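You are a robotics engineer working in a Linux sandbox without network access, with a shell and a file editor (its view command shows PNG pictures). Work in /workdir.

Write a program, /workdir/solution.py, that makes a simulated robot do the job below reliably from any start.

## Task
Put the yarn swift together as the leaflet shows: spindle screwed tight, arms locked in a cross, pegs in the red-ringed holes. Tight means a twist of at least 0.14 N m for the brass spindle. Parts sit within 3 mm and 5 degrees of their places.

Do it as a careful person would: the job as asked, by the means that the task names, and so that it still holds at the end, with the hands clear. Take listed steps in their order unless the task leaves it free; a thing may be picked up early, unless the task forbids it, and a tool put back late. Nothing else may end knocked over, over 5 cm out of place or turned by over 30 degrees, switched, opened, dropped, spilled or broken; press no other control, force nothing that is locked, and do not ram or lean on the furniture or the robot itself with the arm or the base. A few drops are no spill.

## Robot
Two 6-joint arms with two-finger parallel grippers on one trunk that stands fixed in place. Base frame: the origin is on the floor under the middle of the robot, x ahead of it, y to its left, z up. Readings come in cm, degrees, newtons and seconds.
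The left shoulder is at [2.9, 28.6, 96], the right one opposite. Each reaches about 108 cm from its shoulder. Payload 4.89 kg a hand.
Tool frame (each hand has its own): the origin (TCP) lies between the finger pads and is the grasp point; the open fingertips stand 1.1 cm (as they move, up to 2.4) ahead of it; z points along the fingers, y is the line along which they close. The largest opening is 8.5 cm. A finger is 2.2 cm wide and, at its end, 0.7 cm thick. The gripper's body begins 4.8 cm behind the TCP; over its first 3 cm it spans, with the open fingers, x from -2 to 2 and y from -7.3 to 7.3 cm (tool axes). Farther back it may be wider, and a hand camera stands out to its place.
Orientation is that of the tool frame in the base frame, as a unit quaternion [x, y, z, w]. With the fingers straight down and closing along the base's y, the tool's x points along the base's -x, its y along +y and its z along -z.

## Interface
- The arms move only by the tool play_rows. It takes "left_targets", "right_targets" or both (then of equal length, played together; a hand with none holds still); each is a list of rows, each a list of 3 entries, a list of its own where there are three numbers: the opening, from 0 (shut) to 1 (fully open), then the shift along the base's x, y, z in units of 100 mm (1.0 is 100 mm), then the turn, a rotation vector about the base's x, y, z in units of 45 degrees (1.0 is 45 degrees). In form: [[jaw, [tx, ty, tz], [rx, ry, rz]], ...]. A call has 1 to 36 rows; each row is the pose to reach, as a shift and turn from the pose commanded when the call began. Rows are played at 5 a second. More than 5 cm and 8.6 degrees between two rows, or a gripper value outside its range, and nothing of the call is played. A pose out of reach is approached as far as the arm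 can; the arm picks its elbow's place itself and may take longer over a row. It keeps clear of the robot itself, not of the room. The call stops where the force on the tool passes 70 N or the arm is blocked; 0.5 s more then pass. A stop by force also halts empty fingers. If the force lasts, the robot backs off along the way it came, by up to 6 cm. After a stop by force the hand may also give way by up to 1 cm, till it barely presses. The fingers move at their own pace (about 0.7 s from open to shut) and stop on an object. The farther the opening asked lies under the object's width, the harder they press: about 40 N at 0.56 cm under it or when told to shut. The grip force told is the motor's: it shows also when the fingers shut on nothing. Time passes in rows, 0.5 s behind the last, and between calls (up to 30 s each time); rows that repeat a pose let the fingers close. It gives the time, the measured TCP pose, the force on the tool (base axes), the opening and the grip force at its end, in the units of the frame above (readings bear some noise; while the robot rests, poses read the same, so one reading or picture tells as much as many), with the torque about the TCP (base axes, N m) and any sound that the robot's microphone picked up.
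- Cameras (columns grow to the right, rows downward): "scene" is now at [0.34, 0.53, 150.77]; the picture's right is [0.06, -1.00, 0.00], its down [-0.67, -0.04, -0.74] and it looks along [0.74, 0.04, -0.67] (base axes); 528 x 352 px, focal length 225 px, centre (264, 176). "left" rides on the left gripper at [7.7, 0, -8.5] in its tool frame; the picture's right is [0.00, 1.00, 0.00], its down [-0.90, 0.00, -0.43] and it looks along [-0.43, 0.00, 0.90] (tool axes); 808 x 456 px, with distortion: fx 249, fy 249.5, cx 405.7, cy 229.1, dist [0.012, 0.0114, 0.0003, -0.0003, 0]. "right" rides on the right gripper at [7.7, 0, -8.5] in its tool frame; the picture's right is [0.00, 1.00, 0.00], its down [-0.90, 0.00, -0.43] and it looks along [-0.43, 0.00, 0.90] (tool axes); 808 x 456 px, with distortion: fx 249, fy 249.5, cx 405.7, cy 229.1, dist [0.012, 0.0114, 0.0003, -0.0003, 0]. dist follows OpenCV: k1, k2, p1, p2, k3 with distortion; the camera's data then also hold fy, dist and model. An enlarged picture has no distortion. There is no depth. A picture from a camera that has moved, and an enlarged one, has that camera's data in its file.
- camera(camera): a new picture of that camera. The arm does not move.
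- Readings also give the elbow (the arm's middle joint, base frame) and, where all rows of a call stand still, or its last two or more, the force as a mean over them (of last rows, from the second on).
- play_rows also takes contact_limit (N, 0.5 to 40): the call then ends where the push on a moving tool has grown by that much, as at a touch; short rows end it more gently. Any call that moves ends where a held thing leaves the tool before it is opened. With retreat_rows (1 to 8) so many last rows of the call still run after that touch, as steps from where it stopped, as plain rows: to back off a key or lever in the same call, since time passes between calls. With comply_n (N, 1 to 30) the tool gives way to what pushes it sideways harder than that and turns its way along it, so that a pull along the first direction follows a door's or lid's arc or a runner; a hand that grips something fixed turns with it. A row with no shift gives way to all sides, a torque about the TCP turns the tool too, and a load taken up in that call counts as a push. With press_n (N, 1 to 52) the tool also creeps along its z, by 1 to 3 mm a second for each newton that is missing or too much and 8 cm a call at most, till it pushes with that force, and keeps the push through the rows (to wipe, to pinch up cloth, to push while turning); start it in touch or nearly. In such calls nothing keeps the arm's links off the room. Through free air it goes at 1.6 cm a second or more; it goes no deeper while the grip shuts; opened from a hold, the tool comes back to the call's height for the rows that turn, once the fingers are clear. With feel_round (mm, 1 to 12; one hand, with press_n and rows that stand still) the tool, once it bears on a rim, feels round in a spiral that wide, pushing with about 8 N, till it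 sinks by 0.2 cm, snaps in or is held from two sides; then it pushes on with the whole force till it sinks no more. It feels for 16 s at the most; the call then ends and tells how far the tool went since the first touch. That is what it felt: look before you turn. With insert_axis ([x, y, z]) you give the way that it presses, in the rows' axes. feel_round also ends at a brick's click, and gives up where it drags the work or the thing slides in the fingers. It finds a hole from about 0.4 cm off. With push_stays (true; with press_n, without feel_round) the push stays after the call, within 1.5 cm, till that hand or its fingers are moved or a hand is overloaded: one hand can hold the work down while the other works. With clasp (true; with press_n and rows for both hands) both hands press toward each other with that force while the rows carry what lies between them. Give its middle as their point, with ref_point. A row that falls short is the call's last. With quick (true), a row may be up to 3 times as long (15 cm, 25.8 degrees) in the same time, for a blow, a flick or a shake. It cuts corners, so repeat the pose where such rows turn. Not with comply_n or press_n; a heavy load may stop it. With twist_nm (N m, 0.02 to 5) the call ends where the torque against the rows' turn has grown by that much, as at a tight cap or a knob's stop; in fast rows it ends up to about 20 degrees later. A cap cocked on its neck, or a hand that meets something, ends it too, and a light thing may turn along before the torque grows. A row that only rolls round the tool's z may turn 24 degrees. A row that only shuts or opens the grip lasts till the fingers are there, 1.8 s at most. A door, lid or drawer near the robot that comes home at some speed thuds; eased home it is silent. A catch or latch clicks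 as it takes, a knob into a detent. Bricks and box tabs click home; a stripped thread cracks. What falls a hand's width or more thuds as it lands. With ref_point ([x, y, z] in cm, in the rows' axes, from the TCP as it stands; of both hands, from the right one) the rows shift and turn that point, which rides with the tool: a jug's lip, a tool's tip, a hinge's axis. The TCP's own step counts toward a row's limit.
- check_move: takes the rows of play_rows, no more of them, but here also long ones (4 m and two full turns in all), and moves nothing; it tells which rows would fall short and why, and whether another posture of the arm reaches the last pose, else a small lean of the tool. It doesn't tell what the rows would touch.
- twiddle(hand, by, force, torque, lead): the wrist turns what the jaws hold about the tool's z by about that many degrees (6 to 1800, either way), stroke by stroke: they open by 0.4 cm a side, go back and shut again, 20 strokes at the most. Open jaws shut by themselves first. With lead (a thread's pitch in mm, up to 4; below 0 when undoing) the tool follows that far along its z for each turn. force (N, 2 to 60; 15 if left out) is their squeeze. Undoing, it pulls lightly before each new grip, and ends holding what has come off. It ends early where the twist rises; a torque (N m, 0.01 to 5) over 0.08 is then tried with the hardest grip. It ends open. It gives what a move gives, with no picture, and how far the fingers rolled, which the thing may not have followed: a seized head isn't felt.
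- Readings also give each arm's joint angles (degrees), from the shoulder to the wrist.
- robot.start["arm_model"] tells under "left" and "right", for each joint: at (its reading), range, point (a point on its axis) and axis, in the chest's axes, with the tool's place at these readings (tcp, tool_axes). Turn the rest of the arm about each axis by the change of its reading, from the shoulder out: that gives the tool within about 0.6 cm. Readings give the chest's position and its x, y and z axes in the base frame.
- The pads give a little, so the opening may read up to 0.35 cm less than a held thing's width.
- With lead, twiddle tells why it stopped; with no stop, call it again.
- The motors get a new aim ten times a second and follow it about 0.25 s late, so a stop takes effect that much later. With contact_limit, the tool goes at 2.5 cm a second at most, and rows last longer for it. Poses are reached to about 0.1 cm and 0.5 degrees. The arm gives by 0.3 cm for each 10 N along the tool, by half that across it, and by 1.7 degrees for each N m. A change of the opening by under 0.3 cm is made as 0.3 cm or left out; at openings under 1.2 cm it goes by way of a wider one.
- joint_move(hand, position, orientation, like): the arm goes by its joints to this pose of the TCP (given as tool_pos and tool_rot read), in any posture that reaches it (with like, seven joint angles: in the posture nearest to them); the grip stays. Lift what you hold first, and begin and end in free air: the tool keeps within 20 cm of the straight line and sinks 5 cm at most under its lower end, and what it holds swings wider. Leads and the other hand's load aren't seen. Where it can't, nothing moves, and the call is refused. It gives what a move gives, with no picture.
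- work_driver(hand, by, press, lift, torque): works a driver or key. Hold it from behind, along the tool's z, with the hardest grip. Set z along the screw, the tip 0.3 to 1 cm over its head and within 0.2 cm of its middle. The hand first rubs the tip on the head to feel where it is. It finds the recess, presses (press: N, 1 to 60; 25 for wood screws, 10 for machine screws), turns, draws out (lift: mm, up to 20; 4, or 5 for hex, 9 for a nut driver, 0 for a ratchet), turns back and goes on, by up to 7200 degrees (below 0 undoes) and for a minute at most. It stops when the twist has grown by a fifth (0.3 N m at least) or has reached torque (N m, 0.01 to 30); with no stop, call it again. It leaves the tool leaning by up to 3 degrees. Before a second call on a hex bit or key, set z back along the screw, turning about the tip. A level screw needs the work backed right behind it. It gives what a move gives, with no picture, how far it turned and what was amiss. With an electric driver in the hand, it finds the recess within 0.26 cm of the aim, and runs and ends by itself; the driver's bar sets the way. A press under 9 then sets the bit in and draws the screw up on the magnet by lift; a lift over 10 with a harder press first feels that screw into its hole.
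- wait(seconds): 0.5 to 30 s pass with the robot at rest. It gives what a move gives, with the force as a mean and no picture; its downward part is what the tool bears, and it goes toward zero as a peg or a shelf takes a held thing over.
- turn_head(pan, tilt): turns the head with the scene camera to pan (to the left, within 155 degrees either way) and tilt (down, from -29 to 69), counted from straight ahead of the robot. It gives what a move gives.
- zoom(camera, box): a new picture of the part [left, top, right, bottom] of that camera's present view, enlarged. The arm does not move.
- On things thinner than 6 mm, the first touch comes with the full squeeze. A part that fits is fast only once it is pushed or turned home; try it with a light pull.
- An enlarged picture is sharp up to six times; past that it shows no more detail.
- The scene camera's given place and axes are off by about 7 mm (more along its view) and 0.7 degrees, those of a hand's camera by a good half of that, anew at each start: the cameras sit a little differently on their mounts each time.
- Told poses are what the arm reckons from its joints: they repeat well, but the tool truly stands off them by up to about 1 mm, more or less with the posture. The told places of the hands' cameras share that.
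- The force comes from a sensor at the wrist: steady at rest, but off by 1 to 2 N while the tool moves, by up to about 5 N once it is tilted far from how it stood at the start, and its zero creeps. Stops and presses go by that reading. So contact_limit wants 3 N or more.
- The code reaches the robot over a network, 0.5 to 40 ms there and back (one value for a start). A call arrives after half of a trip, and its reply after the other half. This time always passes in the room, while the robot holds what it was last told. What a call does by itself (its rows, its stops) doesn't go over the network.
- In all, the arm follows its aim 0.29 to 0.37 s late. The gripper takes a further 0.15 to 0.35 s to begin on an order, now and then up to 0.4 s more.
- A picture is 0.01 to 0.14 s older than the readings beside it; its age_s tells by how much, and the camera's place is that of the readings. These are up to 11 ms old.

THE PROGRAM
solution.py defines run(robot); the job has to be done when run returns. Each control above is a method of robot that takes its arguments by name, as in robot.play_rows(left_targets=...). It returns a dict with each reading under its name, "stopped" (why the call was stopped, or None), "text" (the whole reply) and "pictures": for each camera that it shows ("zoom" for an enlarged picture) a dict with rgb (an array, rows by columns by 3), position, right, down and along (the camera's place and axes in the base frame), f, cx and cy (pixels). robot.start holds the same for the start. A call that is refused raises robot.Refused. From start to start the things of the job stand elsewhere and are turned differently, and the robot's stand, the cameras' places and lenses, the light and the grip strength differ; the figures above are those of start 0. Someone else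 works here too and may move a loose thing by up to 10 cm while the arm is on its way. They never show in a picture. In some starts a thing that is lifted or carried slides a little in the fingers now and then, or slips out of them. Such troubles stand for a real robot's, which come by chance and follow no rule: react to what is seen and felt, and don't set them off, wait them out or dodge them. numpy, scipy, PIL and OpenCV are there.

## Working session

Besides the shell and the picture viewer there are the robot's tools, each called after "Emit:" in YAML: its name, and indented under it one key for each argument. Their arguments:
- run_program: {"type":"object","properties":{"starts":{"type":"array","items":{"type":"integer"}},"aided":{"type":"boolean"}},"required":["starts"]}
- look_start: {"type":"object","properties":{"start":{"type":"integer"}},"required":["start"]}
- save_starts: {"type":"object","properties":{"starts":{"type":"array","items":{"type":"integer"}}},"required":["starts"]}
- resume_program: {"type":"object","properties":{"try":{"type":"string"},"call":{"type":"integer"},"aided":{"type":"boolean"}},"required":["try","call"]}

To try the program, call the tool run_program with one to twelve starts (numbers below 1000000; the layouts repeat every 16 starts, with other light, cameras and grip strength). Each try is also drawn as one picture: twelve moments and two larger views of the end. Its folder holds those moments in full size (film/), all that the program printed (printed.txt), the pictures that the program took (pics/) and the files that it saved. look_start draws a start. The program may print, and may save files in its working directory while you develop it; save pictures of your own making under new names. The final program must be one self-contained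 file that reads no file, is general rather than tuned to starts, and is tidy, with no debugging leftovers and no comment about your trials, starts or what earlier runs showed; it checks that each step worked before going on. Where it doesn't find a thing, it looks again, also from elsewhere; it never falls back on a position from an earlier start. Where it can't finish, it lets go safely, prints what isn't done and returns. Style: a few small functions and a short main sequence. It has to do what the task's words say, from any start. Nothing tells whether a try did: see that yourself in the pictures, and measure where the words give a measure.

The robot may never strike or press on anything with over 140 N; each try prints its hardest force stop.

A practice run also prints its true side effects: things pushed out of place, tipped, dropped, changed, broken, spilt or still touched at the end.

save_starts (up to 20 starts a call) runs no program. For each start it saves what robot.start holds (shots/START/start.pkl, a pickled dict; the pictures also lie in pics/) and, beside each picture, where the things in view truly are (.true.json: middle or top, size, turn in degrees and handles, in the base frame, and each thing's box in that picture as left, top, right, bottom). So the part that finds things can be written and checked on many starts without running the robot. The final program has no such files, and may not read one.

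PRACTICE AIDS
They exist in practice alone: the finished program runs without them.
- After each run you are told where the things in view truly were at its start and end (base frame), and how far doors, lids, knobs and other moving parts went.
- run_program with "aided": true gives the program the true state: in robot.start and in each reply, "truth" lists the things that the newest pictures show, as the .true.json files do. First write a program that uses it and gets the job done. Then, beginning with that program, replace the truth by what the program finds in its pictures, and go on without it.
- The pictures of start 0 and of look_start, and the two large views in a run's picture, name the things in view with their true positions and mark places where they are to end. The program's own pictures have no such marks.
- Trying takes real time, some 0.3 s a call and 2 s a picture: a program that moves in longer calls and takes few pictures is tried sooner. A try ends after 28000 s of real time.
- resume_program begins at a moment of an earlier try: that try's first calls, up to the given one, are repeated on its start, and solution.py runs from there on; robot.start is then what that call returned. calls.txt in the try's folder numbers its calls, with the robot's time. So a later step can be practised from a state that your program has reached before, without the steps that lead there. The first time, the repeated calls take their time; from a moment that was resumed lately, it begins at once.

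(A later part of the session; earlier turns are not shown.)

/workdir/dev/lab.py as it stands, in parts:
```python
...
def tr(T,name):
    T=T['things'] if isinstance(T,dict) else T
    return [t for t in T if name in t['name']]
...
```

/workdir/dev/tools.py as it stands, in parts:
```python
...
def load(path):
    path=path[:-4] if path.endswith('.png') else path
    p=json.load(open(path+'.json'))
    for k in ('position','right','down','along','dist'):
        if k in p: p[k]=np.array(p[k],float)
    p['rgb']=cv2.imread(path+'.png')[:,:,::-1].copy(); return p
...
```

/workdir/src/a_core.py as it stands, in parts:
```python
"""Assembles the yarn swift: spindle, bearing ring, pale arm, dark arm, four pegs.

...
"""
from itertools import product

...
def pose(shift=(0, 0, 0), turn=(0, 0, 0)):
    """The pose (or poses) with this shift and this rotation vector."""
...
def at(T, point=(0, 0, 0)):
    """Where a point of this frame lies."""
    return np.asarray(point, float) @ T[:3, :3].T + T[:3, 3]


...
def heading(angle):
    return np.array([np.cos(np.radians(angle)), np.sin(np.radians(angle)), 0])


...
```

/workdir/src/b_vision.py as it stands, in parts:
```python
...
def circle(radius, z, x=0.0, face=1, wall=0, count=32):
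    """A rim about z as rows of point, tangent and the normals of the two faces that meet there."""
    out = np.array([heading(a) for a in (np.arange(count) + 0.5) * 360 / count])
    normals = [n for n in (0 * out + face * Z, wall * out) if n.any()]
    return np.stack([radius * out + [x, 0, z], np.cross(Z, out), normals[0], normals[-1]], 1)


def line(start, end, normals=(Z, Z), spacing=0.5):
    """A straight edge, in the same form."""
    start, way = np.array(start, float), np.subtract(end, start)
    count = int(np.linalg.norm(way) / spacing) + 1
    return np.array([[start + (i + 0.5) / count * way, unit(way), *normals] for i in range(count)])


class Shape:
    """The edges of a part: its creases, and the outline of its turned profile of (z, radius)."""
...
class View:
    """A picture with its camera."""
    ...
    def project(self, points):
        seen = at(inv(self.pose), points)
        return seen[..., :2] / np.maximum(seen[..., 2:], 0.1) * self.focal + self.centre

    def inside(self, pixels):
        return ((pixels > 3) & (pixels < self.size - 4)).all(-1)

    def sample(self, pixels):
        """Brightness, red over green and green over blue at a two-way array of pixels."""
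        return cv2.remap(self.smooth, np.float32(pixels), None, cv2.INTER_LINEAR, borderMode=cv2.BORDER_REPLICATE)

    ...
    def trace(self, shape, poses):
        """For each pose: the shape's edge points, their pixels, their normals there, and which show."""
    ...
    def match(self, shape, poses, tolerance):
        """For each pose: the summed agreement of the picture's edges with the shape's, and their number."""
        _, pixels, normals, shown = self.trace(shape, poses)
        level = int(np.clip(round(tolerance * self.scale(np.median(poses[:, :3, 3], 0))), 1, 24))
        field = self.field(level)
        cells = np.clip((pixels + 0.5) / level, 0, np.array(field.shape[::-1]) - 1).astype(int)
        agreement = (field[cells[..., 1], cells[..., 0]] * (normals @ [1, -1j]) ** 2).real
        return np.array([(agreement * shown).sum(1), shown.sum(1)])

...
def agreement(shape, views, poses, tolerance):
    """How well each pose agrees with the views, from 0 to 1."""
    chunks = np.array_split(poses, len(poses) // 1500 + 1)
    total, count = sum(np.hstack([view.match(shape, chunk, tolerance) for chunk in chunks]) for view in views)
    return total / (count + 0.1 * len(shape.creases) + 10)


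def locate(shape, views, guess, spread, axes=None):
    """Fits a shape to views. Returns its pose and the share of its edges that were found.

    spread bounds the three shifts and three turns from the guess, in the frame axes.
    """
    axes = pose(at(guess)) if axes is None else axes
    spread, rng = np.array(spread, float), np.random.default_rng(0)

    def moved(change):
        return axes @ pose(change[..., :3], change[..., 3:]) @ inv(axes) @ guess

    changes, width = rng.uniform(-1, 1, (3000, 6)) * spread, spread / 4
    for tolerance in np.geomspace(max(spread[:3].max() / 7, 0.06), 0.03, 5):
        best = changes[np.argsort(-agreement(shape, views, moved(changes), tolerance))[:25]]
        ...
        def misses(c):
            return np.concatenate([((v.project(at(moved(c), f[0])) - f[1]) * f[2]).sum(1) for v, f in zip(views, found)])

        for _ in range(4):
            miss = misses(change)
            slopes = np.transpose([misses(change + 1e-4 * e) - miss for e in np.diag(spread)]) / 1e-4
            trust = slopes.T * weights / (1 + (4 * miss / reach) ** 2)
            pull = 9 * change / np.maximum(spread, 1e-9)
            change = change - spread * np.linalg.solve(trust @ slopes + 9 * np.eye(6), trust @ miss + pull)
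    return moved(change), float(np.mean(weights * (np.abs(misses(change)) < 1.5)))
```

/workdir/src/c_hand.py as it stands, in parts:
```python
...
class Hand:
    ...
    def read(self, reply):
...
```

```bash
cd /workdir; python3 - <<'EOF'
import re
p='src/b_vision.py'; s=open(p).read()
s=s.replace('''    """Fits a shape to views. Returns its pose and the share of its edges that were found.

    spread bounds the three shifts and three turns from the guess, in the frame axes.
    """
''','''    """Fits a shape to views. Returns its pose and how well that agrees with them.

    spread bounds the three shifts and three turns from the guess, in the frame axes.
    """
    views = [view for view in views if view.trace(shape, guess[None])[3].any()]
    if not views:
        return guess, 0.0
''')
s=s.replace("    return moved(change), float(np.mean(weights * (np.abs(misses(change)) < 1.5)))\n","    return moved(change), agreement(shape, views, moved(change)[None], 0.05)[0]\n")
open(p,'w').write(s)
EOF
cat > src/bb_parts.py <<'EOF'

# ---------------------------------------------------------------- the parts

ARM_HALF, RED_HOLE = np.array([18.0, 1.6, 0.9]), 12.5
PEG_TIP, PEG_HEAD, PEG_TOP = -1.6, 7.65, 8.5
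STUB_TIP, KNOB_HALF, PIN_TOP = -1.6, 0.8, 4.6
BOSS_HEIGHT = 3.0
SPINDLE_PROFILE = [(STUB_TIP, 0.3), (-1.4, 0.37), (-0.81, 0.37), (-0.8, 1.4), (0.8, 1.4), (0.81, 0.45), (4.45, 0.45),
                   (PIN_TOP, 0.3)]
PEG_PROFILE = [(PEG_TIP, 0.35), (-1.5, 0.44), (-0.01, 0.44), (0, 0.79), (0.6, 0.79), (1.25, 0.67), (6.65, 0.67),
               (7.35, 0.84), (7.95, 0.84), (PEG_TOP, 0.5)]


def turned_body(profile):
    """Points on a turned profile of (z, radius)."""
    heights, radii = np.transpose(profile)
    heights = np.union1d(heights, np.arange(heights[0], heights[-1], 1.0))
    return np.concatenate([circle(r, z, count=int(8 * r) + 5)[:, 0]
                           for z, r in zip(heights, np.interp(heights, *np.transpose(profile)))])


def box_body(half):
    return np.array(list(product(*(np.linspace(-h, h, int(2 * h) + 1) for h in half))))


def red_ring(x, z):
    return [circle(radius, z, x, count=count) for radius, count in ((0.51, 16), (0.75, 16), (1.15, 20))]


def arm_shape(notch_up):
    length, side, top = ARM_HALF
    floor, notch = 0 if notch_up else top, 1.65
    creases = [circle(0.5, floor, count=40)]
    for s in (1, -1):
        creases += [circle(0.51, top, s * x, count=12) for x in (9, 16)] + red_ring(s * RED_HOLE, top)
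        creases += [line((s * notch, y, top), (s * length, y, top), spacing=0.6) for y in (side, -side)]
        creases += [line((-notch, s * side, floor), (notch, s * side, floor), spacing=0.3),
                    line((s * length, -side, top), (s * length, side, top))]
        if notch_up:
            creases.append(line((s * notch, -side, top), (s * notch, side, top)))
    return Shape(creases)


@dataclass(eq=False)
class Part:
    """A kind of part, in a frame whose z points up once it is fitted."""

    name: str
    shape: Shape
    body: np.ndarray  # points on its surface
    spot: tuple  # a point that stands out, weights of View.sample's channels, a radius on it and one beside it
    rests: list  # ways to rest: turn, height of the origin, step in which to try its heading
    tilt: float = 5.0  # how far it may lean as it rests
    width: float = 0.0  # between the fingers
    seat: float = 0.0  # height of the origin over the boss, once fitted


UP, FLAT = (0, 0, 0), (0, 90, 0)
BOSS_HOLE = Shape([circle(0.43, 0, count=48), circle(1.82, 0)])
RED_RING = Shape(red_ring(0, 0) * 2)
PIN = Shape([circle(0.3, PIN_TOP, count=24), circle(0.45, PIN_TOP - 0.15, wall=1, count=24)],
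            [(2.6, 0.45), (4.45, 0.45), (PIN_TOP, 0.3)], 0.1)
FOOT = Part("foot", Shape([circle(0.43, 0), circle(1.82, 0), circle(6.65, -1, count=48), circle(7.14, -1.42, count=48)]),
            turned_body([(-2, 7.2), (-1, 6.7), (-0.99, 4.5), (0, 1.8)]), ((0, 0, -1), (0, 1, 0), 5, 9),
            [(UP, BOSS_HEIGHT, 360)], tilt=0)
BLOCK = Part("block", Shape([circle(0.43, 0.7, count=16)] + [
    line(2.33 * heading(a) + 0.7 * Z, 2.33 * heading(a + 90) + 0.7 * Z, spacing=0.25) for a in (45, 135, 225, 315)]),
    box_body((1.65, 1.65, 0.7)), ((0, 0, 0.7), (1, 1, 0), 1.2, 2.8), [(UP, 0.7, 6)], tilt=0)
SPINDLE = Part("spindle", Shape(
    [circle(1.33, KNOB_HALF), circle(1.33, -KNOB_HALF, face=-1), circle(1.4, 0.72, wall=1, face=0),
     circle(1.4, -0.72, wall=1, face=0), circle(0.3, PIN_TOP, count=12), circle(0.45, PIN_TOP - 0.15, wall=1, count=12),
     circle(0.3, STUB_TIP, face=-1, wall=1, count=12)], SPINDLE_PROFILE),
    turned_body(SPINDLE_PROFILE), ((0, 0, 0), (0, 0.3, 1), 0.6, 2.2), [(FLAT, 1.4, 10)], tilt=25, width=2.8, seat=0.8)
RING = Part("bearing ring", Shape(
    [circle(0.48, 0.4), circle(1.72, 0.4), circle(1.8, 0.32, wall=1), circle(1.8, -0.33, face=0, wall=1)]),
    turned_body([(-0.4, 1.8), (0.4, 1.8)]), ((0, 0, 0.4), (1, 0, -1), 1.2, 2.6), [(UP, 1.0, 360)],
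    tilt=10, width=3.6, seat=2.0)
PALE, DARK = (Part(name, arm_shape(notch_up), box_body(ARM_HALF), ((RED_HOLE, 0, ARM_HALF[2]), (0, 1, -1), 0.95, 1.4),
                   [(UP, ARM_HALF[2], 1.5)], width=2 * ARM_HALF[1], seat=3.3)
              for name, notch_up in (("pale arm", True), ("dark arm", False)))
PEG = Part("peg", Shape(
    [circle(0.5, PEG_TOP, count=16), circle(0.84, 7.95, wall=1, count=16), circle(0.79, 0, face=-1, wall=1, count=16),
     circle(0.44, -1.5, face=-1, wall=1, count=12)], PEG_PROFILE),
    turned_body(PEG_PROFILE), ((0, 0, PEG_HEAD), (0, 1, 0.7), 0.45, 1.4), [(UP, 1.8, 360), (FLAT, 0.8, 4)],
    width=1.6, seat=4.2)


# ---------------------------------------------------------------- finding parts

def spots(part, view, height, count=14):
    """The points at this height where the view looks most like the part's spot."""
    x, y, step = *at(view.pose)[:2], 0.2
    grid = np.stack(np.meshgrid(np.arange(x - 20, x + 40, step), np.arange(y - 40, y + 40, step), height), -1)[:, :, 0]
    pixels = view.project(grid)
    tint = cv2.GaussianBlur(view.sample(pixels) @ np.float32(part.spot[1]), (0, 0), 0.7)
    inner, outer = (np.sort([np.roll(tint, np.round(radius / step * heading(a)[:2]).astype(int), (0, 1))
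                             for a in range(0, 360, 30)], 0) for radius in part.spot[2:])
    contrast = cv2.GaussianBlur(inner[:6].mean(0) - outer[3:9].mean(0), (0, 0), 1) * view.inside(pixels)
    peaks = (contrast == cv2.dilate(contrast, np.ones((5, 5)))) & (contrast > 0.03)
    return grid[peaks][np.argsort(-contrast[peaks])[:count]]


def guesses(part, view, floor):
    """Rough places of a part in one view, as (agreement, pose)."""
    for turn, height, step in part.rests:
        turns = pose(turn=np.outer(np.arange(0, 360, step), Z)) @ pose(turn=turn) @ pose(-np.array(part.spot[0]))
        for spot in spots(part, view, floor + height + at(pose(turn=turn), part.spot[0])[2]):
            poses = pose(spot) @ turns
            scores = agreement(part.shape, [view], poses, 0.25)
            yield scores.max(), poses[scores.argmax()]


def is_pale(views, T):
    """Whether the wood of the arm at T is much lighter than its red rings."""
    rings = np.array([[x * X + r * heading(a) + ARM_HALF[2] * Z for x in (-RED_HOLE, RED_HOLE) for a in range(0, 360, 30)]
                      for r in (1.4, 0.95)])
    steps = []
    for view in views:
        pixels = view.project(at(T, rings))
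        steps += list(np.subtract(*view.sample(pixels)[..., 0])[view.inside(pixels).all(0)])
    return np.median(steps or [0]) > 0.2


def apart(T, others, distance):
    return all(np.linalg.norm(at(T) - at(other)) > distance for other in others)


def search(part, views, floor, tries=12):
    """The places at which the views show a part, the likeliest first."""
    tried, fits, found = [], [], []
    for _, guess in sorted((g for view in views for g in guesses(part, view, floor)), key=lambda g: -g[0]):
        if len(tried) < tries and apart(guess, tried, 1.0):
            tried.append(guess)
            fits.append(locate(part.shape, views, guess, [1, 1, 1, part.tilt, part.tilt, 6]))
    for T, score in sorted(fits, key=lambda fit: -fit[1]):
        if score > SEEN and apart(T, found, 1.5) and (part not in (PALE, DARK) or is_pale(views, T) == (part is PALE)):
            found.append(T)
    return found
EOF
sed -i 's/^from itertools import product/from dataclasses import dataclass\nfrom itertools import product/; s/^FINGERTIP = .*/&\nSEEN = 0.3  # the agreement of edges from which a part counts as seen/' src/a_core.py
cd dev; cat > find1.py <<'EOF'
from lab import *
PARTS={'foot':FOOT,'block':BLOCK,'spindle':SPINDLE,'ring':RING,'pale':PALE,'dark':DARK,'peg':PEG}
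OFF={'foot':-1.5,'spindle':1.5,'ring':0,'pale':0,'dark':0,'peg':3.45,'block':0}
import lab
lab.SEEN=0.1
for d in sorted(glob.glob('/workdir/runs/011_*/data.pkl')):
    D=pickle.load(open(d,'rb')); print(d)
    views=[View(p,D['err'][s]) for s,p,_ in D['survey']]
    truth={(t['name'],tuple(t['centre'])) for _,_,T in D['survey'] for t in tr(T,'')}|{('block',tuple(D['foot']+[-4,-23,-2.3]))}
    for n,part in PARTS.items():
        t=time.time(); out=[]
        C=[np.array(c) for k,c in truth if n in k]
        for T in search(part,views,75.1):
            vs=[v for v in views if v.trace(part.shape,T[None])[3].any()]
            out.append((agreement(part.shape,vs,T[None],0.05)[0],len(vs),min(np.linalg.norm(at(T,[0,0,OFF[n]])-c) for c in C)))
        print('  ',n,round(time.time()-t,1),' '.join(f"{q:.2f}/{i}/{e:.1f}" for q,i,e in out[:8 if n=='peg' else 5]))
EOF
time python3 find1.py; nproc
```

```text
/workdir/runs/011_start0/data.pkl
   foot 5.4 0.71/4/0.1 0.15/1/65.4 0.14/1/67.1 0.11/2/48.6
   block 2.5 0.75/3/0.1 0.51/3/18.4 0.44/3/52.4 0.42/2/8.5 0.42/2/22.0
   spindle 8.0 0.46/3/0.1 0.25/2/20.6 0.23/2/60.1 0.22/4/28.2 0.22/2/18.5
   ring 4.2 0.78/2/0.0 0.54/3/8.5 0.47/3/17.0 0.41/2/16.8 0.41/3/60.1
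   pale 10.9 0.74/4/0.1
   dark 10.3 0.79/3/0.1 0.33/4/43.9 0.31/1/90.4 0.28/1/93.9 0.28/1/89.8
   peg 6.2 0.63/2/0.1 0.52/2/0.1 0.45/4/31.4 0.44/3/43.4 0.43/3/18.6 0.41/2/63.4 0.38/3/51.9 0.36/2/0.7
/workdir/runs/011_start11/data.pkl
   foot 6.3 0.76/3/0.1 0.17/3/38.1 0.16/3/36.0 0.15/3/40.5 0.13/3/30.8
   block 3.0 0.75/3/0.1 0.52/3/15.3 0.46/4/20.4 0.45/3/19.1 0.44/4/23.2
   spindle 7.9 0.51/3/0.1 0.27/4/10.3 0.25/1/48.8 0.20/4/11.7 0.18/2/33.9
   ring 4.7 0.74/3/0.1 0.63/3/31.8 0.55/3/8.6 0.48/4/29.7 0.46/4/26.5
   pale 14.3 0.79/3/0.1
   dark 13.5 0.84/4/0.1 0.51/4/3.5 0.50/4/3.6 0.41/3/51.6 0.25/4/4.3
   peg 5.8 0.60/2/0.0 0.57/1/0.6 0.52/2/0.1 0.46/3/58.6 0.46/2/0.0 0.44/3/16.7 0.44/4/33.9 0.25/3/29.4
/workdir/runs/011_start2/data.pkl
   foot 6.2 0.75/3/0.1 0.13/4/16.9
   block 3.0 0.71/3/0.1 0.52/4/23.1 0.48/4/20.4 0.46/3/19.2 0.46/3/33.2
   spindle 8.3 0.48/3/0.2 0.25/4/26.3 0.21/2/55.2 0.20/3/15.8 0.19/2/55.1
   ring 4.7 0.80/2/0.1 0.50/3/8.5 0.46/4/29.6 0.46/4/26.6 0.45/3/41.2
   pale 13.1 0.85/3/0.1
   dark 11.8 0.85/4/0.1 0.50/4/3.6 0.50/4/3.5 0.47/3/48.5 0.44/3/41.5
   peg 5.5 0.55/2/0.1 0.53/1/0.2 0.43/3/23.9 0.41/3/58.6 0.40/4/33.8 0.40/2/0.1 0.40/3/20.1 0.37/2/15.3
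/workdir/runs/011_start7/data.pkl
   foot 6.2 0.74/3/0.0
   block 2.5 0.75/3/0.1 0.54/2/55.6 0.45/2/39.6 0.43/2/8.5 0.43/2/46.8
   spindle 7.7 0.55/3/0.0 0.29/2/64.0 0.22/2/44.8 0.21/4/16.3 0.16/2/49.7
   ring 3.7 0.76/2/0.1 0.55/3/8.5 0.43/2/48.2 0.40/2/55.2 0.40/4/24.9
   pale 13.0 0.74/2/0.2
   dark 11.2 0.78/4/0.1 0.43/4/3.5 0.32/3/56.3 0.22/2/29.2 0.18/2/62.1
   peg 6.0 0.53/1/0.3 0.44/2/0.2 0.41/4/36.7 0.38/4/38.1 0.35/2/1.5 0.33/3/57.8 0.31/3/57.5 0.30/3/43.2
2
real	3m26.748s
user	3m23.924s
sys	0m0.659s
```

```bash
cd /workdir; python3 - <<'EOF'
p='src/bb_parts.py'; s=open(p).read()
a=s.index('PEG = Part("peg"'); b=s.index('# ---------------------------------------------------------------- finding parts')
s=s[:a]+'''PEG_RIMS = [circle(0.5, PEG_TOP, count=16), circle(0.84, 7.95, wall=1, count=24), circle(0.79, 0, face=-1, wall=1, count=16)]
PEG = Part("peg", Shape(PEG_RIMS, PEG_PROFILE[3:]), turned_body(PEG_PROFILE), (PEG_HEAD * Z, (0, 1, 0.7), 0.45, 1.4),
           (UP, 1.8, 360), tilt=3, width=1.6, seat=4.2)
LYING_PEG = Part("lying peg", Shape(PEG_RIMS + [circle(0.44, -1.5, face=-1, wall=1, count=12)], PEG_PROFILE), PEG.body,
                 PEG.spot, (FLAT, 0.8, 4), tilt=12, width=1.5, seat=4.2)


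'''+s[b:]
s=s.replace("rests: list  # ways to rest: turn","rest: tuple  # how it lies about: turn")
for x in ("(UP, BOSS_HEIGHT, 360)","(UP, 0.7, 6)","(FLAT, 1.4, 10)","(UP, 1.0, 360)","(UP, ARM_HALF[2], 1.5)"): s=s.replace("["+x+"]",x)
a=s.index('def guesses('); b=s.index('def is_pale')
s=s[:a]+'''def guesses(part, view, floor):
    """Rough poses of a part, one for each of its spots in a view."""
    turn, height, step = part.rest
    turns = pose(turn=np.outer(np.arange(0, 360, step), Z)) @ pose(turn=turn) @ pose(-np.array(part.spot[0]))
    for spot in spots(part, view, floor + height + at(pose(turn=turn), part.spot[0])[2]):
        poses = pose(spot) @ turns
        yield poses[agreement(part.shape, [view], poses, 0.25).argmax()]


'''+s[b:]
a=s.index('def search(')
s=s[:a]+'''def search(part, views, floor, count, taken=()):
    """Up to so many poses at which the views show a part, the likeliest first, leaving out taken places."""
    poses = [T for view in views for T in guesses(part, view, floor) if apart(T, taken, 3)]
    if part in (PALE, DARK):
        poses = [T for T in poses if is_pale(views, T) == (part is PALE)]
    fits = []
    for guess in sorted(poses, key=lambda T: -agreement(part.shape, views, T[None], 0.25)[0]):
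        if len(fits) < count + 2 and apart(guess, [T for T, _ in fits], 2):
            fits.append(locate(part.shape, views, guess, [0.8, 0.8, 0.8, part.tilt, part.tilt, 5]))
    return [T for T, score in sorted(fits, key=lambda fit: -fit[1])[:count] if score > SEEN]
'''
open(p,'w').write(s)
p='src/b_vision.py'; s=open(p).read()
s=s.replace("        _, pixels, normals, shown = self.trace(shape, poses)\n        level","        _, pixels, normals, shown = self.trace(shape, poses)\n        level")
open(p,'w').write(s)
EOF
cd dev; sed -i 's/search(part,views,75.1)/search(part,views,75.1,7 if n=="peg" else 2)/' find1.py; time python3 find1.py; python3 - <<'EOF'
from lab import *
import cProfile,pstats
D=pickle.load(open('/workdir/runs/011_start0/data.pkl','rb')); views=[View(p,D['err'][s]) for s,p,_ in D['survey']]
pr=cProfile.Profile(); pr.enable()
for part in (FOOT,SPINDLE,PALE,PEG): search(part,views,75.1,1)
pr.disable(); pstats.Stats(pr).sort_stats('tottime').print_stats(10)
EOF
```

```text
/workdir/runs/011_start0/data.pkl
   foot 1.8 0.72/4/0.1 0.19/3/1.7
   block 0.9 0.75/3/0.1 0.51/3/18.5
   spindle 3.0 0.49/3/0.1 0.18/3/52.8
   ring 1.5 0.78/2/0.0 0.54/3/8.5
   pale 2.0 0.74/4/0.1
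   dark 2.6 0.79/3/0.1 0.31/1/90.0
   peg 3.1 0.72/2/0.1 0.60/2/0.1 0.52/2/0.0 0.45/2/0.2 0.32/2/2.3 0.28/2/2.5 0.11/2/48.8
/workdir/runs/011_start11/data.pkl
   foot 2.4 0.76/3/0.1 0.17/3/38.2
   block 1.2 0.75/3/0.1 0.44/4/23.2
   spindle 2.9 0.51/3/0.1 0.21/2/30.4
   ring 1.6 0.74/3/0.1 0.55/3/8.6
   pale 1.7 0.79/3/0.1
   dark 5.6 0.84/4/0.1 0.50/4/3.6
   peg 2.8 0.69/2/0.0 0.62/1/0.4 0.59/2/0.1 0.56/2/0.1 0.20/2/2.8 0.15/2/63.1 0.13/2/62.5
/workdir/runs/011_start2/data.pkl
   foot 2.4 0.75/3/0.1 0.13/4/16.9
   block 1.1 0.71/3/0.1 0.52/4/23.1
   spindle 2.3 0.47/3/0.2 0.32/1/85.2
   ring 1.5 0.80/2/0.1 0.51/3/8.5
   pale 1.6 0.85/3/0.1
   dark 5.3 0.85/4/0.1 0.51/4/3.6
   peg 3.2 0.64/2/0.1 0.60/1/0.2 0.50/2/0.1 0.47/2/1.6 0.45/2/0.1 0.17/3/45.0 0.16/1/26.0
/workdir/runs/011_start7/data.pkl
   foot 2.2 0.74/3/0.0
   block 1.0 0.75/3/0.1 0.43/3/39.4
   spindle 2.2 0.54/3/0.0 0.24/2/65.0
   ring 1.7 0.76/2/0.1 0.55/3/8.5
   pale 1.7 0.74/2/0.2
   dark 4.5 0.78/4/0.1 0.43/4/3.5
   peg 2.7 0.58/1/0.3 0.47/2/0.2 0.39/2/0.2 0.37/2/0.6 0.23/2/6.8 0.20/3/36.9 0.20/2/4.8
         699085 function calls (697739 primitive calls) in 7.661 seconds

   Ordered by: internal time
   List reduced from 221 to 10 due to restriction <10>

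   ncalls  tottime  percall  cumtime  percall filename:lineno(function)
     1319    2.272    0.002    5.550    0.004 sol:176(trace)
    14550    1.390    0.000    1.390    0.000 {method 'reduce' of 'numpy.ufunc' objects}
     1319    0.915    0.001    1.443    0.001 sol:113(edges)
     1139    0.565    0.000    6.743    0.006 sol:188(match)
     2638    0.397    0.000    0.397    0.000 {built-in method numpy._core._multiarray_umath.c_einsum}
     1523    0.262    0.000    0.895    0.001 sol:155(inside)
       32    0.204    0.006    0.204    0.006 {method 'sort' of 'numpy.ndarray' objects}
     2983    0.169    0.000    0.871    0.000 sol:27(unit)


real	1m7.454s
user	1m7.224s
sys	0m0.337s
```

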